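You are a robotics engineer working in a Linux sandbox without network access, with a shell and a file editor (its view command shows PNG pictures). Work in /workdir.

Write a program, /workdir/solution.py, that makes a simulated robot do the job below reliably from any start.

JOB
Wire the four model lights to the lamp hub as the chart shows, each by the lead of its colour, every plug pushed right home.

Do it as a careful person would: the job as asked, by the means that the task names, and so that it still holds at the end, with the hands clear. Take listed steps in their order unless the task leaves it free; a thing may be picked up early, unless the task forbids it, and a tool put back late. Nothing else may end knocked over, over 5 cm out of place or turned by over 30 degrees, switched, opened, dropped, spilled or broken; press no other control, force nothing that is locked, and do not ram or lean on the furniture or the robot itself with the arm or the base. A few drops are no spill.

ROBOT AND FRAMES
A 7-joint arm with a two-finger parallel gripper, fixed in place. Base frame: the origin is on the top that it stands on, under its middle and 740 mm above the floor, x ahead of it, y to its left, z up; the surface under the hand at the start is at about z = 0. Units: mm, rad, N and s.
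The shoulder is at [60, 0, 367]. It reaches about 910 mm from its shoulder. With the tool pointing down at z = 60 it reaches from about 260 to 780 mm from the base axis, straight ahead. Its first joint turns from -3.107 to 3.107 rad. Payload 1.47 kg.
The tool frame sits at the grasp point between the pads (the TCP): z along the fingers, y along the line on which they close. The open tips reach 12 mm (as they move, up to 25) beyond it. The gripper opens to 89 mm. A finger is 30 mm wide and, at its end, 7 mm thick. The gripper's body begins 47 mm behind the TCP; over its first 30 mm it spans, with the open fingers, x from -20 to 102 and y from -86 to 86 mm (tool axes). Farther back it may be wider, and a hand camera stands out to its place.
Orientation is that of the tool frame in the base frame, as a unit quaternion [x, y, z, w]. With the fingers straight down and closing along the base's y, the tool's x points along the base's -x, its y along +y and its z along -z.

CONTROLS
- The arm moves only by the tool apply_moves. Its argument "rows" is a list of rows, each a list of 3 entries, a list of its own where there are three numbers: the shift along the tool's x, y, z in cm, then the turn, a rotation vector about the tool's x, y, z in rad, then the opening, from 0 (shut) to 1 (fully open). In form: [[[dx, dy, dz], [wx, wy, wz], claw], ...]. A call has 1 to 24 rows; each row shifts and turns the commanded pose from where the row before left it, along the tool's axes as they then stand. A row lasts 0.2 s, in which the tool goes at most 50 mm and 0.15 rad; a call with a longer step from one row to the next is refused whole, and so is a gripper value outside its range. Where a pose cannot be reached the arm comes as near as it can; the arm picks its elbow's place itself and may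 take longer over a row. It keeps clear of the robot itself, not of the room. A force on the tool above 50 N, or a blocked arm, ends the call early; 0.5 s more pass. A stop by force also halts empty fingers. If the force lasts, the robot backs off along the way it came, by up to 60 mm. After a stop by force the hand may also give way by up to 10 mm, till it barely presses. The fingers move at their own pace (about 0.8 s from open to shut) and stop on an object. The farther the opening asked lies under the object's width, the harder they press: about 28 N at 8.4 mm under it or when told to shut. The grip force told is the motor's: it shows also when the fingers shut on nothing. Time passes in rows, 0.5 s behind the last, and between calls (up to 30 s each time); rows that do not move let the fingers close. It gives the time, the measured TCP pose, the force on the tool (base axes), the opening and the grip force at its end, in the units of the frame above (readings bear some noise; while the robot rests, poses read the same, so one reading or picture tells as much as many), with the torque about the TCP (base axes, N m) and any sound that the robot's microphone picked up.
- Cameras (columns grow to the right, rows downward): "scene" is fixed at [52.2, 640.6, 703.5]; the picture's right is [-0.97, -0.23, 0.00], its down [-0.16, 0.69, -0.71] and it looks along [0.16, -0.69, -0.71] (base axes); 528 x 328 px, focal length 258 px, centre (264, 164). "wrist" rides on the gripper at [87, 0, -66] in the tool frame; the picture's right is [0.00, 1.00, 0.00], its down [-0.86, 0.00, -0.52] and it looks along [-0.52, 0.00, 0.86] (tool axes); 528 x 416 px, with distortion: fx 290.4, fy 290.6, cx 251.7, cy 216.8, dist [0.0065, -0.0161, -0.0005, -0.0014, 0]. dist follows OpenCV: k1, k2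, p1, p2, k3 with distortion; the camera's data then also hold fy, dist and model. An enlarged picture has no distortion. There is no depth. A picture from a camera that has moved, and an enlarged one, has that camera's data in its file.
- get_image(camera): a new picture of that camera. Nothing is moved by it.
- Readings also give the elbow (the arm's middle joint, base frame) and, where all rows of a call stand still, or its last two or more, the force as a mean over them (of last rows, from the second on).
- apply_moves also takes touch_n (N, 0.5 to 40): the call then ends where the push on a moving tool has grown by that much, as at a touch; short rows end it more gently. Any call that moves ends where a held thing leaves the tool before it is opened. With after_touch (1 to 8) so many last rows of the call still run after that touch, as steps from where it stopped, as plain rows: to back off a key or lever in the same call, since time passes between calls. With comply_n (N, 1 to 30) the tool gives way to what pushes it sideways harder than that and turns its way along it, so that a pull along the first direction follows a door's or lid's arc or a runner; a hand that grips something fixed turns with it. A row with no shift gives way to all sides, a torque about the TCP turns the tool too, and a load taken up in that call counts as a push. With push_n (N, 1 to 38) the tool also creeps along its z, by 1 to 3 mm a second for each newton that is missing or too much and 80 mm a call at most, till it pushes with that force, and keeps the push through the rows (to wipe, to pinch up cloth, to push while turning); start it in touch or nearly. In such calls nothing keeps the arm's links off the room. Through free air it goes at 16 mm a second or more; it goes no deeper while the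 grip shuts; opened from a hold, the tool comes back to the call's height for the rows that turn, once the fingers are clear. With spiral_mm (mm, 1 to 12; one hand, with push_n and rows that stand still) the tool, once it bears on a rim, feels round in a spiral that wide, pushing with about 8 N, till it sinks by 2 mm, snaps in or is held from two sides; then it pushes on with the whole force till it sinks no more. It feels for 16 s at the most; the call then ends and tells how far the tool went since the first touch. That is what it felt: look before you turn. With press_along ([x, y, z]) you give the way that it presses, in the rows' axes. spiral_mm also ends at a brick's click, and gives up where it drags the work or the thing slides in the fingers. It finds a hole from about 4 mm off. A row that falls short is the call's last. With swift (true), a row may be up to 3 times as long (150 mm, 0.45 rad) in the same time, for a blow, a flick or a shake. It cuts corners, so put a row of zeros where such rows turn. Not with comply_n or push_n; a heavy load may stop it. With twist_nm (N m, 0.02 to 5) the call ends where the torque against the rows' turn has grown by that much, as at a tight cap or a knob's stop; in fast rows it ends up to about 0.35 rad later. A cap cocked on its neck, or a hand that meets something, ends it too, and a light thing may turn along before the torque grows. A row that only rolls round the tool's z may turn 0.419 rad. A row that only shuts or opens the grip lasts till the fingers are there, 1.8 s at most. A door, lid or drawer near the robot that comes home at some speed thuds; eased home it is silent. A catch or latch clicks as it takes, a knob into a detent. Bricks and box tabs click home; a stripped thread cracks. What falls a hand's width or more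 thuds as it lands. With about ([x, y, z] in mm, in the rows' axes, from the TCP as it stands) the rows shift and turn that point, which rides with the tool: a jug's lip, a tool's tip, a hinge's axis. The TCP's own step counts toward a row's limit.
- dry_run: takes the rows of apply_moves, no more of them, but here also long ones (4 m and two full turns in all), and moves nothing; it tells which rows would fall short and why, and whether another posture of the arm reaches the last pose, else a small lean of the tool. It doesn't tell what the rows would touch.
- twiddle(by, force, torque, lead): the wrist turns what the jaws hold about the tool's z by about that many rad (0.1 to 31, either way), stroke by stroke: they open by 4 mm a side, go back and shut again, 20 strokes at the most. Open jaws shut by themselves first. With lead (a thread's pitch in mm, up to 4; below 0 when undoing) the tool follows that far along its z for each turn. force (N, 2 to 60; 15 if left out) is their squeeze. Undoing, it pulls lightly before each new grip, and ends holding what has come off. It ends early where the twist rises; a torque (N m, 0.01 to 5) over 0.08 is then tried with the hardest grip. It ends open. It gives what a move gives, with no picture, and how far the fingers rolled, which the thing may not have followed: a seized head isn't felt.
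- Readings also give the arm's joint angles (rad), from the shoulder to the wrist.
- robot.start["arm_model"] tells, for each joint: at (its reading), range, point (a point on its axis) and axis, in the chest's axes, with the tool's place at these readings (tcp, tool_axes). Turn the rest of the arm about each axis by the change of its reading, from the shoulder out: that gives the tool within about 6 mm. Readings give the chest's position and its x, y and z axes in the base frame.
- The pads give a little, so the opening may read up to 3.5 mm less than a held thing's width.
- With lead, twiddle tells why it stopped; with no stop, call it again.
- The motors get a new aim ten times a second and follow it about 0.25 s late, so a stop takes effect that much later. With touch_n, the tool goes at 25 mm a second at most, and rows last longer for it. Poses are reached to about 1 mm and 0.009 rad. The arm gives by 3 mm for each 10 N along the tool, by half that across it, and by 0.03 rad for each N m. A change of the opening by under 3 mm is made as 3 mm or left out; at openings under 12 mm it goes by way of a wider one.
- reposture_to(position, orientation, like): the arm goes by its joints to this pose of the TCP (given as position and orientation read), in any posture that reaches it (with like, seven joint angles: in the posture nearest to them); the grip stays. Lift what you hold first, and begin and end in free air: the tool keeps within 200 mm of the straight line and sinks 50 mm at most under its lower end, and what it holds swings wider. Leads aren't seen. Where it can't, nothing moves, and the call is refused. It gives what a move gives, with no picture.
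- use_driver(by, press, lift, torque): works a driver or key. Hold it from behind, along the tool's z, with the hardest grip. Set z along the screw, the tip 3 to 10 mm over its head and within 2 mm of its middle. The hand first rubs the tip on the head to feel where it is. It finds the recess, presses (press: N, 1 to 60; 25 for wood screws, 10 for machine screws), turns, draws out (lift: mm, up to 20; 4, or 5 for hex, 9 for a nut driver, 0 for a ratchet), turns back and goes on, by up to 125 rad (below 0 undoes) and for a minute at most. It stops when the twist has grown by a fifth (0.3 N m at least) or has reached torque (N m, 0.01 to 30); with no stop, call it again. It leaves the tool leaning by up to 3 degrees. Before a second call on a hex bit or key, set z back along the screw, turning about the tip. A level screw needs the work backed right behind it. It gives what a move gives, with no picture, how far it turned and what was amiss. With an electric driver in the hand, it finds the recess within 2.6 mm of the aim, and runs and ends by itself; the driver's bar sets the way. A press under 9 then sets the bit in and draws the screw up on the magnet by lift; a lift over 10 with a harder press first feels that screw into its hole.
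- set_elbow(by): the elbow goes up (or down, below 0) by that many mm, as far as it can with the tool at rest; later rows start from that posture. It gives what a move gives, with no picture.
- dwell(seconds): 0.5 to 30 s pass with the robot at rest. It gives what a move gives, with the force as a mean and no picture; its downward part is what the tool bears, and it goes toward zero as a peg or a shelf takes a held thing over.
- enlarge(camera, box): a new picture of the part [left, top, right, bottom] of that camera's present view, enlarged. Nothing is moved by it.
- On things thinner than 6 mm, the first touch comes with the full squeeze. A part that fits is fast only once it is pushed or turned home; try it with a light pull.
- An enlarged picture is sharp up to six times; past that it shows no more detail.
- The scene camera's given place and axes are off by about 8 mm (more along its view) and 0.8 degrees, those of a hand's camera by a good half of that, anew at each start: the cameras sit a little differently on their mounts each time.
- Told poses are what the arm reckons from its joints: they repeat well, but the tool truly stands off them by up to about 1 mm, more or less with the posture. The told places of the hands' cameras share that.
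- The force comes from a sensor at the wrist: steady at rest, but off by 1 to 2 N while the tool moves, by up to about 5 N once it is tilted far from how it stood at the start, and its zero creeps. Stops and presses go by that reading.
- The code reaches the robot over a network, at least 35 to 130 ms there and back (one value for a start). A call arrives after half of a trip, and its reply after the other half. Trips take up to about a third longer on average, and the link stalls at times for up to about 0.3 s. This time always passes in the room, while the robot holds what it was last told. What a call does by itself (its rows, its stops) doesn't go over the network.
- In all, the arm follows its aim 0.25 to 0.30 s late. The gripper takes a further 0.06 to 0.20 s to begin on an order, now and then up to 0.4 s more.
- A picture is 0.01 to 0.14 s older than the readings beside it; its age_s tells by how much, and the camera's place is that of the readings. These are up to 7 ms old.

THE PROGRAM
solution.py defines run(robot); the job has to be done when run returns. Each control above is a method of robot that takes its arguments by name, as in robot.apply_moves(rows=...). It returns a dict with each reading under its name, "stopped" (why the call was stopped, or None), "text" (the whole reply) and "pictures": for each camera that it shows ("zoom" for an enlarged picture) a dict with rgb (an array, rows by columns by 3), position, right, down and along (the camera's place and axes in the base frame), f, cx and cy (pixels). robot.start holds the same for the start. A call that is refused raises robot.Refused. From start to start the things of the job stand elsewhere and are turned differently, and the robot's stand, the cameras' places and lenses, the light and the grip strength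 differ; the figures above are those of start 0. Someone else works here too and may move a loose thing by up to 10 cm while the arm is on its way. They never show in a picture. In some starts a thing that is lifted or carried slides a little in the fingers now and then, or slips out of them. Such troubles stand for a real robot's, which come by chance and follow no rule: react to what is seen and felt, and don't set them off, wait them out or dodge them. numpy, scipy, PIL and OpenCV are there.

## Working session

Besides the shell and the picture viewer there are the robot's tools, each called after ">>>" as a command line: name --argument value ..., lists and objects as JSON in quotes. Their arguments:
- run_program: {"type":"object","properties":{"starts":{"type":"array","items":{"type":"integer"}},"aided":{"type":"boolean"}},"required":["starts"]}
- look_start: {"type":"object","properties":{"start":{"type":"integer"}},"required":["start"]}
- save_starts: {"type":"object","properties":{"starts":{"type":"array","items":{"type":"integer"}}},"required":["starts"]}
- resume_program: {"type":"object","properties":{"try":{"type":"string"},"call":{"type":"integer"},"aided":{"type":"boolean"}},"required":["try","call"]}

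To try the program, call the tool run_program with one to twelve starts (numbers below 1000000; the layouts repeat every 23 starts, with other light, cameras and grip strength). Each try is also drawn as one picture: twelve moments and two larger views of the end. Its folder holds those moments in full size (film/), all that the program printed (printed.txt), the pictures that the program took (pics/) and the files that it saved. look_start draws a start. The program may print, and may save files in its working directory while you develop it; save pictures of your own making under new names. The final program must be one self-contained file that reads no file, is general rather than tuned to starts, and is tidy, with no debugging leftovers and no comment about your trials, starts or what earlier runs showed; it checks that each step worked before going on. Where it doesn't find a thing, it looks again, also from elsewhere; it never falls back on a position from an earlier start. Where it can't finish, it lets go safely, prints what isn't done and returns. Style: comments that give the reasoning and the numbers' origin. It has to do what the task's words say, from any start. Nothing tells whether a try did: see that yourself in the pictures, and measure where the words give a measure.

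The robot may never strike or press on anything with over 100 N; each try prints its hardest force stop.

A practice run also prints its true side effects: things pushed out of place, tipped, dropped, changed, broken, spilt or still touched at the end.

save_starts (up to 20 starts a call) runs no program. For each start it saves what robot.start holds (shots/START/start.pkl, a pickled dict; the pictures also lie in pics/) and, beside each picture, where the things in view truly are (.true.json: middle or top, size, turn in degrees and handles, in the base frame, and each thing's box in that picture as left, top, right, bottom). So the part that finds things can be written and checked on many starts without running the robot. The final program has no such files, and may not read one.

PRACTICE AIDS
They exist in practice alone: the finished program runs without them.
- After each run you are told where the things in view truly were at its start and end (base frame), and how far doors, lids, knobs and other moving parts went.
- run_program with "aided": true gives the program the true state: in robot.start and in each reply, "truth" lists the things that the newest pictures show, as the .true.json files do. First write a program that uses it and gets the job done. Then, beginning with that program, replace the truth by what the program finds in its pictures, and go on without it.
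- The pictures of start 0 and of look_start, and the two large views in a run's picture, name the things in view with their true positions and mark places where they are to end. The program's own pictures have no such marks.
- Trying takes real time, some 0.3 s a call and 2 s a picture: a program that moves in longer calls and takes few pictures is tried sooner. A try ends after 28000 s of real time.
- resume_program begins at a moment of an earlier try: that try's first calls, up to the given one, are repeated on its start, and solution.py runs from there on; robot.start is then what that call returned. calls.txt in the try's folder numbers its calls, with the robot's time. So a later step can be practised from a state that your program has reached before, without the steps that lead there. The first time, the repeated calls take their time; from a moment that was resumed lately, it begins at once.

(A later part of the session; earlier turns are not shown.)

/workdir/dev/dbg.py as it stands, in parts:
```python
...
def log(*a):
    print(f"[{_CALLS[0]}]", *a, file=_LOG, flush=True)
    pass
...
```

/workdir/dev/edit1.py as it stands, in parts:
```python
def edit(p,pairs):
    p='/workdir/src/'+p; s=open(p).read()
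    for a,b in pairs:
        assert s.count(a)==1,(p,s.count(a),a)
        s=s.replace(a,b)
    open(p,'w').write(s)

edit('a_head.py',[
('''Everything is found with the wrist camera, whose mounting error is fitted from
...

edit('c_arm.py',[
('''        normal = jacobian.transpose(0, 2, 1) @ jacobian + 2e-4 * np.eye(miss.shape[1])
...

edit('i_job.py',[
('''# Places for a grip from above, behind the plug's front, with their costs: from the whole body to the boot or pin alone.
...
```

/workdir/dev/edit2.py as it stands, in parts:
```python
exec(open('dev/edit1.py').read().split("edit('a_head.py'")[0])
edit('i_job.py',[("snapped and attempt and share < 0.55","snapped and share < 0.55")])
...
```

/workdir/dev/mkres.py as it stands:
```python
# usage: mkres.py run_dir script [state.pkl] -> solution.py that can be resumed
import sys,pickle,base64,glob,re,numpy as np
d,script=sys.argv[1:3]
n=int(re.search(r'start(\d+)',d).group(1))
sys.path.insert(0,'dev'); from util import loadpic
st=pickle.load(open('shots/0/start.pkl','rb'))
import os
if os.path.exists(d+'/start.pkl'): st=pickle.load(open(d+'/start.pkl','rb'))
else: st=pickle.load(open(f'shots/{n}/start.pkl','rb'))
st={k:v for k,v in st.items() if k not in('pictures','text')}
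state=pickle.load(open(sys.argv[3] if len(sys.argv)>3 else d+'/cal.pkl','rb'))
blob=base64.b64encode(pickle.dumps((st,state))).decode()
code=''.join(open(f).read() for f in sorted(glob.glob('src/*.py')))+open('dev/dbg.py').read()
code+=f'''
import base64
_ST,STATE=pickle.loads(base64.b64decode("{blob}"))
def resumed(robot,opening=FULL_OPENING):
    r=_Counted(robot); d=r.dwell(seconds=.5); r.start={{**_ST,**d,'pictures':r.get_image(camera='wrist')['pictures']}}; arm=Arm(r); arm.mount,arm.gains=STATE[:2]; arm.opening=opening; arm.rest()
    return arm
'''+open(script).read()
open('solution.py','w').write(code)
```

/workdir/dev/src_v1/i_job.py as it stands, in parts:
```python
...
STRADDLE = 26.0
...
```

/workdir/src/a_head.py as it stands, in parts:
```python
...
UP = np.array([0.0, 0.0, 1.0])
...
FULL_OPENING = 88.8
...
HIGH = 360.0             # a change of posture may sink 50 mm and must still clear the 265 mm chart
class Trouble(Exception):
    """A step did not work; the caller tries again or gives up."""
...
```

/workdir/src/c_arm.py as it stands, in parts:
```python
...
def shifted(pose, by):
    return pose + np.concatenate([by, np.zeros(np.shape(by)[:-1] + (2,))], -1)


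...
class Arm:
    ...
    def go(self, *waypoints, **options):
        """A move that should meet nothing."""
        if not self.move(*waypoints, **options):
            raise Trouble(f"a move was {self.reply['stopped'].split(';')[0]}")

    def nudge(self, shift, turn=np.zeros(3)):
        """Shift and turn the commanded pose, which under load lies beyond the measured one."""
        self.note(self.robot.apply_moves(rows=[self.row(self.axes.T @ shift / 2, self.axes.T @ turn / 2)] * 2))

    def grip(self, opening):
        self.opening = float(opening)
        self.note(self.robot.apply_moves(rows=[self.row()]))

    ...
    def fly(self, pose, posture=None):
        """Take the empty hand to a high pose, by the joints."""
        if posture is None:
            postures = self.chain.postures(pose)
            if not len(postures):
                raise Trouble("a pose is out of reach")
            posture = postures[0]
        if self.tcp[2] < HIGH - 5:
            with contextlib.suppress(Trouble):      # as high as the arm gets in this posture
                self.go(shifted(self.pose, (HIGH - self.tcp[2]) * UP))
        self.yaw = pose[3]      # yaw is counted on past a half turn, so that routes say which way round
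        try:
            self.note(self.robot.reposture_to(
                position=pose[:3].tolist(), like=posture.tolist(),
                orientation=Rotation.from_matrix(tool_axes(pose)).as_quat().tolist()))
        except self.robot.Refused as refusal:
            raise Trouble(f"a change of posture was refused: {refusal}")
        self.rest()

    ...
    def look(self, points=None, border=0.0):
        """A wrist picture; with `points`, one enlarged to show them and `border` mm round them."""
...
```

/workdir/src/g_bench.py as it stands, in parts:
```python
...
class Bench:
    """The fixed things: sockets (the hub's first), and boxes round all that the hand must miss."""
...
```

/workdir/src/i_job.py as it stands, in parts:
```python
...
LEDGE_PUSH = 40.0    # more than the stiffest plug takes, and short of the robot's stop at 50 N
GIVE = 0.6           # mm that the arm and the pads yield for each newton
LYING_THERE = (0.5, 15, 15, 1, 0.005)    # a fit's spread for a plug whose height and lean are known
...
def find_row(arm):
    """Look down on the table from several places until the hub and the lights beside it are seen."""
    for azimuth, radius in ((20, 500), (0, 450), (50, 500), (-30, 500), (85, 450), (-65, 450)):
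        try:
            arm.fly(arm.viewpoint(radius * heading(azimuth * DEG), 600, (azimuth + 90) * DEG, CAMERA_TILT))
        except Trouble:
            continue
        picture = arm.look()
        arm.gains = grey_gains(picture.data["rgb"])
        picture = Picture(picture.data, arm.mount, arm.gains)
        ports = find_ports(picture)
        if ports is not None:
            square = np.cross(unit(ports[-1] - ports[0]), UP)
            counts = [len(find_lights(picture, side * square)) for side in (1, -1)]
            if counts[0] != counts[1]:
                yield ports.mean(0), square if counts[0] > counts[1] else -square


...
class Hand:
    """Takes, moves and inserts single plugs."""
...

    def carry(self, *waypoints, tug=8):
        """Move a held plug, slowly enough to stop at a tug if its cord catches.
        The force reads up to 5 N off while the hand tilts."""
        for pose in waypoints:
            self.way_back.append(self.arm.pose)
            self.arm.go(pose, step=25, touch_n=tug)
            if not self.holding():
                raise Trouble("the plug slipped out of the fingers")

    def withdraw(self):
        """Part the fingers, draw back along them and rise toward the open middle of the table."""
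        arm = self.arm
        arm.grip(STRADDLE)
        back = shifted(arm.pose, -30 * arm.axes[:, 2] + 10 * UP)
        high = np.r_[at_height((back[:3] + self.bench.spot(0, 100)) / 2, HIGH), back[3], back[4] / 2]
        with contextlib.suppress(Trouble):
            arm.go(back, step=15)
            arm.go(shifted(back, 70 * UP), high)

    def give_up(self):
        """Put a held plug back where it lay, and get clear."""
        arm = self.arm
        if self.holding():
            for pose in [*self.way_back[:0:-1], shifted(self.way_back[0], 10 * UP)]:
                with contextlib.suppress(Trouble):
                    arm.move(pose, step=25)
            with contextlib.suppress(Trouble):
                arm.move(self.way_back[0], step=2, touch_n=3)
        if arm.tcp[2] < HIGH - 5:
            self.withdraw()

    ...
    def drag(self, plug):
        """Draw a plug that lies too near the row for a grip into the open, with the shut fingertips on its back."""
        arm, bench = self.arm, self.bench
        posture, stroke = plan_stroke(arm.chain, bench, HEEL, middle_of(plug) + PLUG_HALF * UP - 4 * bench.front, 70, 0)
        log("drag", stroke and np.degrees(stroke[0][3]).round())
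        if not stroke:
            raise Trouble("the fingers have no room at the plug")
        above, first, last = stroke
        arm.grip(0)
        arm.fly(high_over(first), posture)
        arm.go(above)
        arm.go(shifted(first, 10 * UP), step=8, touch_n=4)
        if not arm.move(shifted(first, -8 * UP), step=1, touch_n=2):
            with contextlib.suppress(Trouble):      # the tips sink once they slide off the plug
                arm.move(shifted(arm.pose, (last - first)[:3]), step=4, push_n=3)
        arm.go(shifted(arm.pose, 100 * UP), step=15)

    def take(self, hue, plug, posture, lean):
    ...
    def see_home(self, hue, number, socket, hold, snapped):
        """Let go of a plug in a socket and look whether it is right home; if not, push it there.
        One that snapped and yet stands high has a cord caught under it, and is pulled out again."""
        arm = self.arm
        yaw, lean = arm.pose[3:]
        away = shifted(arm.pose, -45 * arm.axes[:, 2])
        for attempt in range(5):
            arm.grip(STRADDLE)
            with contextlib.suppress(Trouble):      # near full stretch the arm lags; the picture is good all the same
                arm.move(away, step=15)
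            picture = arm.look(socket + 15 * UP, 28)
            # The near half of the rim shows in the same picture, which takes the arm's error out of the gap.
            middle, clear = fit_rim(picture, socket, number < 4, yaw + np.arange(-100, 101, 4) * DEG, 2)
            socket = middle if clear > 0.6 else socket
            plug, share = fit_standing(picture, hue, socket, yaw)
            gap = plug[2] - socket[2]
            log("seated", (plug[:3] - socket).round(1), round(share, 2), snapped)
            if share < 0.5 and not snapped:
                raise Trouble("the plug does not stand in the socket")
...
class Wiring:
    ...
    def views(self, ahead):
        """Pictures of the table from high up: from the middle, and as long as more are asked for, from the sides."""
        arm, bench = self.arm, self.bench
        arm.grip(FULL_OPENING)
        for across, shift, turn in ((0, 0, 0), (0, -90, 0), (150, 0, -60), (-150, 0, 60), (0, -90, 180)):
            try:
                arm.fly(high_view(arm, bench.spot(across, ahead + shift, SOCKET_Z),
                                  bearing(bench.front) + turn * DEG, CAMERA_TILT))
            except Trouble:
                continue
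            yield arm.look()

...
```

View /workdir/v/a.png

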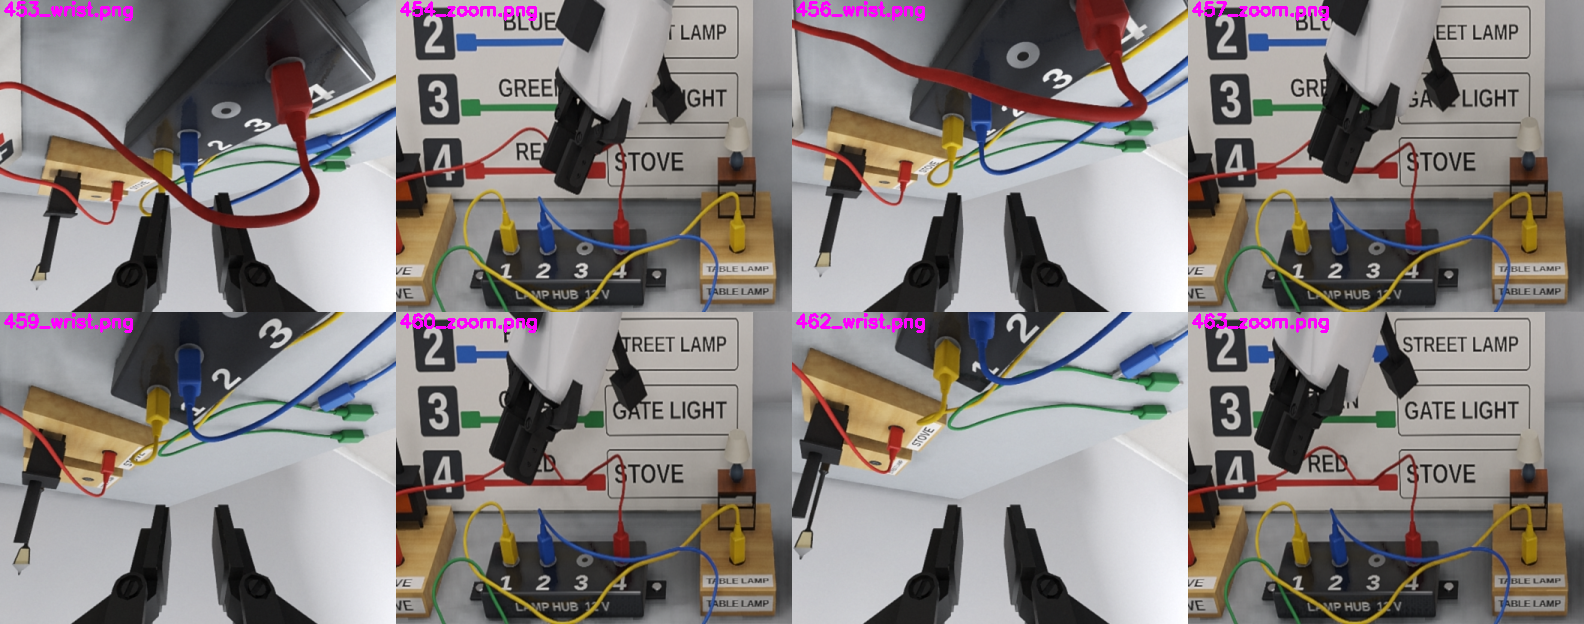

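```bash
cd /workdir; cp -r src dev/src_v8; cat > dev/edit4.py <<'E'
exec(open('dev/edit1.py').read().split("edit('a_head.py'")[0])
edit('c_arm.py',[
('''    def nudge(self,''','''    def ease(self, *waypoints, tug=4):
        """A move out from among the cords; False if one holds the hand.  The weakest plug comes out at 5 N.
        A cord can hook on the camera's side of the gripper's body, and is shed by a step to the other side."""
        asides = iter(((-30, 0, 0), (-20, 25, 5), (-20, -25, 5), (-30, 0, 15), (25, 0, 15)))
        for pose in waypoints:
            while not self.move(pose, step=15, touch_n=tug):
                aside = next(asides, None)
                log("TUG", self.pose[:3].round(), np.degrees(self.pose[3:]).round(), self.force, aside)
                if aside is None:
                    return False
                aside = np.maximum(self.axes @ aside, [-np.inf, -np.inf, -5])      # hardly toward the table
                self.move(shifted(self.pose, aside), step=10, touch_n=tug)
        return True

    def nudge(self,'''),
('''                self.go(shifted(self.pose, (HIGH - self.tcp[2]) * UP))
''','''                free = self.ease(shifted(self.pose, (HIGH - self.tcp[2]) * UP))
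        if not free:
            raise Trouble("a cord holds the hand")
'''),
('''        if self.tcp[2] < HIGH - 5:
''','''        free = True
        if self.tcp[2] < HIGH - 5:
'''),
])
edit('i_job.py',[
('''            arm.go(back, step=15)
            arm.go(shifted(back, 70 * UP), high)
''','''            arm.ease(back, shifted(back, 70 * UP), high)
'''),
('''                    arm.move(pose, step=25)
''','''                    arm.ease(pose, tug=TUG)
'''),
('''    def carry(self, *waypoints, tug=8):
        """Move a held plug, slowly enough to stop at a tug if its cord catches.
        The force reads up to 5 N off while the hand tilts."""
''','''    def carry(self, *waypoints, tug=TUG):
        """Move a held plug, slowly enough to stop at a tug if its cord catches."""
'''),
('''GIVE = 0.6 ''','''TUG = 8.0            # a sure sign of a caught cord: the force reads up to 5 N off while the hand tilts
GIVE = 0.6 '''),
('''push_n=3)
        arm.go(shifted(arm.pose, 100 * UP), step=15)
''','''push_n=3)
        arm.ease(shifted(arm.pose, 100 * UP))
'''),
('''            arm.go(shifted(arm.pose, 100 * UP), step=15)
''','''            arm.ease(shifted(arm.pose, 100 * UP))
'''),
('''                arm.move(away, step=15)
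''','''                arm.ease(away)
'''),
('''        arm.grip(FULL_OPENING)
        for across,''','''        for across,'''),
('''                continue
            yield arm.look()
''','''                continue
            arm.grip(FULL_OPENING)      # out of the picture's middle
            yield arm.look()
'''),
])
E
python3 dev/edit4.py; python3 dev/final.py; grep -n "arm\.go(\|arm\.move(" src/i_job.py | grep -v touch_n
cat > dev/x16.py <<'E'
def run(robot):
    arm=resumed(robot,STRADDLE); r=arm.robot
    bench=Bench(STATE[2],STATE[3]); hand=Hand(arm,bench,STATE[4])
    mv=arm.move
    def move(*a,**k):
        ok=mv(*a,**k); print(arm.tcp.round(),np.degrees(arm.pose[3:]).round(),arm.force,ok); r.get_image(camera='wrist'); return ok
    arm.move=move; r.get_image(camera='wrist')
    hand.withdraw()
E
python3 dev/mkres.py runs/052_start81 dev/x16.py runs/052_start81/state_345.pkl
```

```text
undefined set() 1661 lines
64:                arm.go(near)
123:            arm.go(place(plug))
182:        arm.go(above)
186:                arm.move(shifted(arm.pose, (last - first)[:3]), step=4, push_n=3)
200:        if not arm.move(leaning_over(self.flat(plug), lean, 18), leaning_over(self.flat(plug), lean, 6),
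209:        arm.go(shifted(arm.pose, 1.0 * UP))
279:            arm.go(stroke[0])
354:            arm.go(shifted(arm.pose, max(hover[2] - arm.tcp[2], 0) * UP), hover, step=8)
355:            arm.go(hover)
399:        arm.move(shifted(arm.pose, 30 * UP), step=3)
```

>>> resume_program --try "052_start81" --call 400

```text
start 81: the program ran to its end; ended at 623 s after 19 calls; force stops 0; side effects: none; picture: runs/055_start81/film.png
truly, at the start (base frame, mm): blue lead middle [419.0, 72.0, 2.0]; blue plug middle [552.0, 92.0, 7.0], turned 159.0 degrees; blue plug middle [543.0, 44.0, 7.0], turned 80.0 degrees; red lead middle [358.0, 166.0, 2.0]; red plug middle [492.0, 181.0, 7.0], turned 4.0 degrees; red plug middle [481.0, 133.0, 7.0], turned -103.0 degrees; yellow lead middle [778.0, 53.0, 2.0]; yellow plug middle [648.0, 88.0, 7.0], turned 174.0 degrees; yellow plug middle [652.0, 40.0, 7.0], turned 23.0 degrees; green lead middle [689.0, 112.0, 3.0]; green plug middle [576.0, 184.0, 7.0], turned 92.0 degrees; green plug middle [565.0, 137.0, 7.0], turned -102.0 degrees
truly, at the end (base frame, mm): blue lead middle [476.0, 10.0, 41.0]; blue plug middle [552.0, 92.0, 7.0], turned 12.0 degrees; blue plug middle [580.0, -55.0, 42.0], turned 35.0 degrees; red lead middle [599.0, -111.0, 79.0]; red plug middle [745.0, -55.0, 42.0], turned -87.0 degrees; red plug middle [499.0, -55.0, 42.0], turned 140.0 degrees; yellow lead middle [540.0, -30.0, 46.0]; yellow plug middle [375.0, -55.0, 42.0], turned 113.0 degrees; yellow plug middle [620.0, -55.0, 42.0], turned 170.0 degrees; green lead middle [628.0, 51.0, 17.0]; green plug middle [574.0, 182.0, 7.0], turned 0.0 degrees; green plug middle [551.0, 134.0, 7.0], turned 3.0 degrees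; wiring chart middle [565.0, -261.0, 133.0], turned 180.0 degrees
[534. -85. 103.] [-145.  -38.] [ 1.2  1.9 -0.4] False
[548. -75. 114.] [-145.  -38.] [ 0.8  1.9 -3. ] False
[543. -80. 118.] [-145.  -38.] [ 0.8  1.7 -1.6] False
[545. -58. 123.] [-145.  -39.] [ 1.5  1.4 -3. ] False
[520. -94. 132.] [-144.  -38.] [ 0.8  1.3 -0.1] True
[522. -92. 200.] [-145.  -38.] [0.5 1.4 0.1] True
[540. -24. 360.] [-145.  -19.] [ 0.6  1.4 -0.1] True
```

```bash
cd /workdir && python3 dev/final.py && wc -l solution.py && ls runs | tail -20 && cat dev/x16.py && cat mk.sh
```

```text
undefined set() 1661 lines
1660 solution.py
049_start77
049_start78
049_start79
049_start80
049_start81
049_start82
049_start83
049_start84
049_start85
049_start86
051_start79
052_start75
052_start78
052_start79
052_start81
052_start87
052_start88
053_start81
054_start81
055_start81
def run(robot):
    arm=resumed(robot,STRADDLE); r=arm.robot
    bench=Bench(STATE[2],STATE[3]); hand=Hand(arm,bench,STATE[4])
    mv=arm.move
    def move(*a,**k):
        ok=mv(*a,**k); print(arm.tcp.round(),np.degrees(arm.pose[3:]).round(),arm.force,ok); r.get_image(camera='wrist'); return ok
    arm.move=move; r.get_image(camera='wrist')
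    hand.withdraw()
cd /workdir; cat src/*.py dev/dbg.py $1 > solution.py; python3 -m py_compile solution.py && wc -l solution.py
```

```bash
cd /workdir && cat src/a_head.py src/c_arm.py
```

```text
"""Wire four model lights to the lamp hub as the chart shows.

The plugs lie flat and the sockets face up, so each plug has to be turned by
90 degrees in the hand's pitch: it is taken with the hand leaning far over
behind it, and stands upright once the hand leans the other way.  A plug that
the hand cannot lean over is first moved to a better place, gripped from above.

Everything is found with the wrist camera, whose mounting error is fitted from
several views of the sockets.  The chart and the labels are read by matching
their print.  Each plug is pushed until it snaps, let go, and its gap measured.

Lengths are in mm, angles in rad, forces in N.  A "cost" only ranks choices:
about 1 is a small drawback, about 5 a serious one.
"""
import collections
import contextlib
import itertools

import cv2
import numpy as np
from scipy.optimize import least_squares, linear_sum_assignment
from scipy.spatial import cKDTree
from scipy.spatial.transform import Rotation

UP = np.array([0.0, 0.0, 1.0])
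DEG = np.pi / 180

# The parts, as measured in enlarged pictures.
SOCKET_Z = 28.0          # top of the hub and of the lights' bases
SOCKET_RADIUS = 9.0      # the disc round each hole
PORT_PITCH = 40.0
LABEL_AHEAD = 28.0       # a light's label, in front of its socket
CHART_BEHIND = 105.0     # the chart's foot lies at least this far behind the sockets
CHART_LEAN = 20 * DEG
TABLE_AHEAD = 270.0      # the table's edge, in front of the sockets
PLUG_HALF = 6.5          # the body is 13 mm square ...
BODY_LENGTH = 26.0       # ... and this long; a plug's origin is the middle of its front
EDGE_RADIUS = 2.0
PIN_LENGTH = 9.0
BOOT_LENGTH = 11.0
BOOT_RADII = (4.25, 2.5)
CORD_RADIUS = 1.6

# The robot, from its description and its readings.
FULL_OPENING = 88.8
CAMERA_TILT = 31 * DEG   # the lean at which the wrist camera looks straight down
LEVER = 300.0            # mm that weigh as much as one rad in the kinematics
HIGH = 360.0             # a change of posture may sink 50 mm and must still clear the 265 mm chart


class Trouble(Exception):
    """A step did not work; the caller tries again or gives up."""


def unit(v):
    return np.asarray(v, float) / np.linalg.norm(v)


def heading(angle):
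    """Level unit vector(s) at that angle from the base's x."""
    angle = np.asarray(angle, float)
    return np.stack([np.cos(angle), np.sin(angle), np.zeros_like(angle)], -1)


def bearing(v):
    v = np.asarray(v, float)
    return np.arctan2(v[..., 1], v[..., 0])


def wrapped(angle):
    return (angle + np.pi) % (2 * np.pi) - np.pi


def at_height(point, z):
    return np.array([point[0], point[1], z], float)


# --------------------------------------------------------------------------
# The arm.  A pose is (x, y, z, yaw, lean): the fingers always close along a
# level line, the camera side faces `yaw`, and `lean` tips the fingers that way.
# --------------------------------------------------------------------------

def tool_axes(pose):
    pose = np.asarray(pose, float)
    ahead, cos, sin = heading(pose[..., 3]), np.cos(pose[..., 4:]), np.sin(pose[..., 4:])
    x, z = ahead * cos + UP * sin, ahead * sin - UP * cos
    return np.stack([x, np.cross(z, x), z], -1)


def rotation_vector(matrix):
    return Rotation.from_matrix(matrix).as_rotvec()


def pose_with(in_tool, place, yaw, lean):
    """The pose(s) that bring a point of the hand to `place`."""
    place = np.asarray(place, float)
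    shape = np.broadcast_shapes(place.shape[:-1], np.shape(yaw), np.shape(lean))
    pose = np.zeros(shape + (5,))
    pose[..., 3], pose[..., 4] = yaw, lean
    pose[..., :3] = place - (tool_axes(pose) @ np.asarray(in_tool, float)[..., None])[..., 0]
    return pose


def shifted(pose, by):
    return pose + np.concatenate([by, np.zeros(np.shape(by)[:-1] + (2,))], -1)


def in_steps(start, waypoints, mm, rad):
    """Poses along straight pieces, at most that far apart (also for a batch of paths)."""
    for end in waypoints:
        change = end - start
        count = max(np.linalg.norm(change[..., :3], axis=-1).max() / mm,
                    np.linalg.norm(change[..., 3:], axis=-1).max() / rad, 1)
        for part in np.linspace(0, 1, int(np.ceil(count)) + 1)[1:]:
            yield start + part * change
        start = end


class Chain:
    """The arm's kinematics, for many postures at once."""

    def __init__(self, start):
        model, chest = start["arm_model"], np.array(start["chest position"], float)
        self.points = np.array(model["point"]) + chest
        self.axes = np.array([unit(axis) for axis in model["axis"]])
        self.cross = np.cross(np.eye(3), self.axes[:, None])
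        self.zero = np.array(model["at"], float)
        self.tcp = np.array(model["tcp"]) + chest
        self.tool = Rotation.from_matrix(np.array(model["tool_axes"]).T).as_matrix()
        self.low, self.high = np.array(model["range"], float).T

    def forward(self, q):
        """TCP, tool axes, and a point and direction of each joint's axis."""
        turn, shift = np.broadcast_to(np.eye(3), (len(q), 3, 3)), np.zeros((len(q), 3))
        points, axes = np.empty((2, len(q), 7, 3))
        for j, angle in enumerate((q - self.zero).T[..., None, None]):
            points[:, j], axes[:, j] = turn @ self.points[j] + shift, turn @ self.axes[j]
            cross = self.cross[j]
            turn = turn @ (np.eye(3) + np.sin(angle) * cross + (1 - np.cos(angle)) * (cross @ cross))
            shift = points[:, j] - turn @ self.points[j]
        return turn @ self.tcp + shift, turn @ self.tool, points, axes

    def toward(self, q, pose, third=None):
        """The least change of the joints toward a pose, as the robot's controller takes it,
        and the miss before it.  `third` asks for an angle of joint 3, which swings the elbow."""
        tcp, tool, points, axes = self.forward(q)
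        turn = rotation_vector(tool_axes(pose) @ tool.transpose(0, 2, 1))
        miss = np.hstack([(pose[..., :3] - tcp) / LEVER, turn])
        jacobian = np.concatenate([np.cross(axes, tcp[:, None] - points) / LEVER, axes], -1)
        if third is not None:
            miss = np.column_stack([miss, third - q[:, 2]])
            jacobian = np.concatenate([jacobian, np.broadcast_to(np.eye(7)[:, 2:3], (len(q), 7, 1))], -1)
        # A little damping, and steps of 0.4 rad at most, keep this stable near singular postures.
        normal = jacobian.transpose(0, 2, 1) @ jacobian + 2e-4 * np.eye(miss.shape[1])
        change = (jacobian @ np.linalg.solve(normal, miss[..., None]))[..., 0]
        change *= 0.4 / np.maximum(np.abs(change).max(1, keepdims=True), 0.4)
        return change, LEVER * np.linalg.norm(miss[:, :6], axis=1)

    def margin(self, q):
        return np.minimum(q - self.low, self.high - q).min(-1)

    def reserve(self, q):
        """How much farther the wrist could get from the shoulder before the elbow is straight."""
        joints = self.forward(q)[2][:, [1, 3, 5]]
        upper, fore, span = np.linalg.norm(joints - np.roll(joints, -1, 1), axis=2).T
        return upper + fore - span

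    def postures(self, pose, thirds=(0, -0.4, 0.4, -0.8, 0.8)):
        """Elbow-up postures that reach a pose, the least swung first."""
        thirds = np.array(thirds, float)
        azimuth = bearing(pose[:3] - self.points[0])
        q = np.tile([azimuth, 0, 0, 1.5, 0, 1.5, wrapped(azimuth - pose[3])], (len(thirds), 1))
        for _ in range(40):
            change, miss = self.toward(q, pose, thirds)
            q = q + change
        q[:, 6] = wrapped(q[:, 6])
        return q[(miss < 0.5) & (self.margin(q) > 0.05)]


class Arm:
    """Moves and pictures."""

    def __init__(self, robot):
        self.robot = robot
        self.chain = Chain(robot.start)
        self.mount, self.gains = np.zeros(6), np.ones(3)
        self.yaw, self.opening = 0.0, FULL_OPENING
        self.note(robot.start)
        self.lens = dict(robot.start["pictures"]["wrist"])
        self.camera_place = self.axes.T @ (np.array(self.lens["position"]) - self.tcp)
        self.camera_axes = {k: self.axes.T @ np.array(self.lens[k]) for k in ("right", "down", "along")}

    def note(self, reply):
        self.reply = reply
        self.tcp = np.array(reply["position"], float)
        self.axes = Rotation.from_quat(reply["orientation"]).as_matrix()
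        self.force = np.array(reply["ft_force"], float)
        self.width = reply["gripper_width"]
        self.joints = np.array(reply["joint angles"], float)
        self.yaw += wrapped(bearing(self.axes[:, 1]) + np.pi / 2 - self.yaw)
        lean = np.arctan2(self.axes[:, 2] @ heading(self.yaw), -self.axes[2, 2])
        self.pose = np.array([*self.tcp, self.yaw, lean])
        return reply

    def row(self, shift=(0, 0, 0), turn=(0, 0, 0)):
        return [[float(v) / 10 for v in shift], [float(v) for v in turn], self.opening / FULL_OPENING]

    def rows(self, poses):
        rows, tcp, axes = [], self.tcp, self.axes
        for pose in poses:
            rows.append(self.row(axes.T @ (pose[:3] - tcp), rotation_vector(axes.T @ tool_axes(pose))))
            tcp, axes = pose[:3], tool_axes(pose)
        return rows

    def can_follow(self, waypoints):
        """Ask the robot, which also keeps clear of its own body, whether a path is in reach."""
        try:
            rows = self.rows(in_steps(self.pose, waypoints, 150, 0.6))
            return "would fall short" not in self.robot.dry_run(rows=rows)["text"]
        except self.robot.Refused:
            return False

    def move(self, *waypoints, step=40.0, **options):
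        """Go through the waypoints; False if something stopped the arm.
        The robot takes 24 rows to a call, each of 50 mm and 0.15 rad at most."""
        poses = list(in_steps(self.pose, waypoints, step, min(0.13, step / 200)))
        poses.append(poses[-1])      # a row at rest lets the arm settle
        for first in range(0, len(poses), 24):
            part = poses[first:first + 24]
            rows, self.yaw = self.rows(part), part[-1][3]
            if self.note(self.robot.apply_moves(rows=rows, **options))["stopped"]:
                return False
            if np.linalg.norm(self.tcp - part[-1][:3]) > 8 or np.abs(self.axes - tool_axes(part[-1])).max() > 0.06:
                raise Trouble("the arm fell short of a pose")
        return True

    def go(self, *waypoints, **options):
        """A move that should meet nothing."""
        if not self.move(*waypoints, **options):
            raise Trouble(f"a move was {self.reply['stopped'].split(';')[0]}")

    def ease(self, *waypoints, tug=4):
        """A move out from among the cords; False if one holds the hand.  The weakest plug comes out at 5 N.
        A cord can hook on the camera's side of the gripper's body, and is shed by a step to the other side."""
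        asides = iter(((-30, 0, 0), (-20, 25, 5), (-20, -25, 5), (-30, 0, 15), (25, 0, 15)))
        for pose in waypoints:
            while not self.move(pose, step=15, touch_n=tug):
                aside = next(asides, None)
                log("TUG", self.pose[:3].round(), np.degrees(self.pose[3:]).round(), self.force, aside)
                if aside is None:
                    return False
                aside = np.maximum(self.axes @ aside, [-np.inf, -np.inf, -5])      # hardly toward the table
                self.move(shifted(self.pose, aside), step=10, touch_n=tug)
        return True

    def nudge(self, shift, turn=np.zeros(3)):
        """Shift and turn the commanded pose, which under load lies beyond the measured one."""
        self.note(self.robot.apply_moves(rows=[self.row(self.axes.T @ shift / 2, self.axes.T @ turn / 2)] * 2))

    def grip(self, opening):
        self.opening = float(opening)
        self.note(self.robot.apply_moves(rows=[self.row()]))

    def rest(self, seconds=0.5):
        self.note(self.robot.dwell(seconds=seconds))

    def fly(self, pose, posture=None):
        """Take the empty hand to a high pose, by the joints."""
        if posture is None:
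            postures = self.chain.postures(pose)
            if not len(postures):
                raise Trouble("a pose is out of reach")
            posture = postures[0]
        free = True
        if self.tcp[2] < HIGH - 5:
            with contextlib.suppress(Trouble):      # as high as the arm gets in this posture
                free = self.ease(shifted(self.pose, (HIGH - self.tcp[2]) * UP))
        if not free:
            raise Trouble("a cord holds the hand")
        self.yaw = pose[3]      # yaw is counted on past a half turn, so that routes say which way round
        try:
            self.note(self.robot.reposture_to(
                position=pose[:3].tolist(), like=posture.tolist(),
                orientation=Rotation.from_matrix(tool_axes(pose)).as_quat().tolist()))
        except self.robot.Refused as refusal:
            raise Trouble(f"a change of posture was refused: {refusal}")
        self.rest()

    def viewpoint(self, target, distance, yaw, lean):
        """The pose from which the camera sees `target` in the middle of its picture."""
        return pose_with(self.camera_place + distance * self.camera_axes["along"], target, yaw, lean)

    def outlook(self):
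        """The camera's present geometry, without taking a picture."""
        told = {k: self.axes @ axis for k, axis in self.camera_axes.items()}
        return Picture({**self.lens, **told, "position": self.tcp + self.axes @ self.camera_place}, self.mount)

    def look(self, points=None, border=0.0):
        """A wrist picture; with `points`, one enlarged to show them and `border` mm round them."""
        if points is None:
            data = self.robot.get_image(camera="wrist")["pictures"]["wrist"]
        else:
            view, points = self.outlook(), np.reshape(points, (-1, 3))
            pixels, size = view.project(points), np.array(view.rgb.shape[1::-1])
            need = np.ptp(pixels, axis=0) + 2 * border * view.scale(points).max()
            box = size * np.clip((need / size).max(), 1 / 6, 1)      # sharp up to six times
            corner = np.clip((pixels.min(0) + pixels.max(0) - box) / 2, 0, size - box)
            box = [int(v) for v in (*corner, *(corner + box))]
            data = self.robot.enlarge(camera="wrist", box=box)["pictures"]["zoom"]
        return Picture(data, self.mount, self.gains)
```

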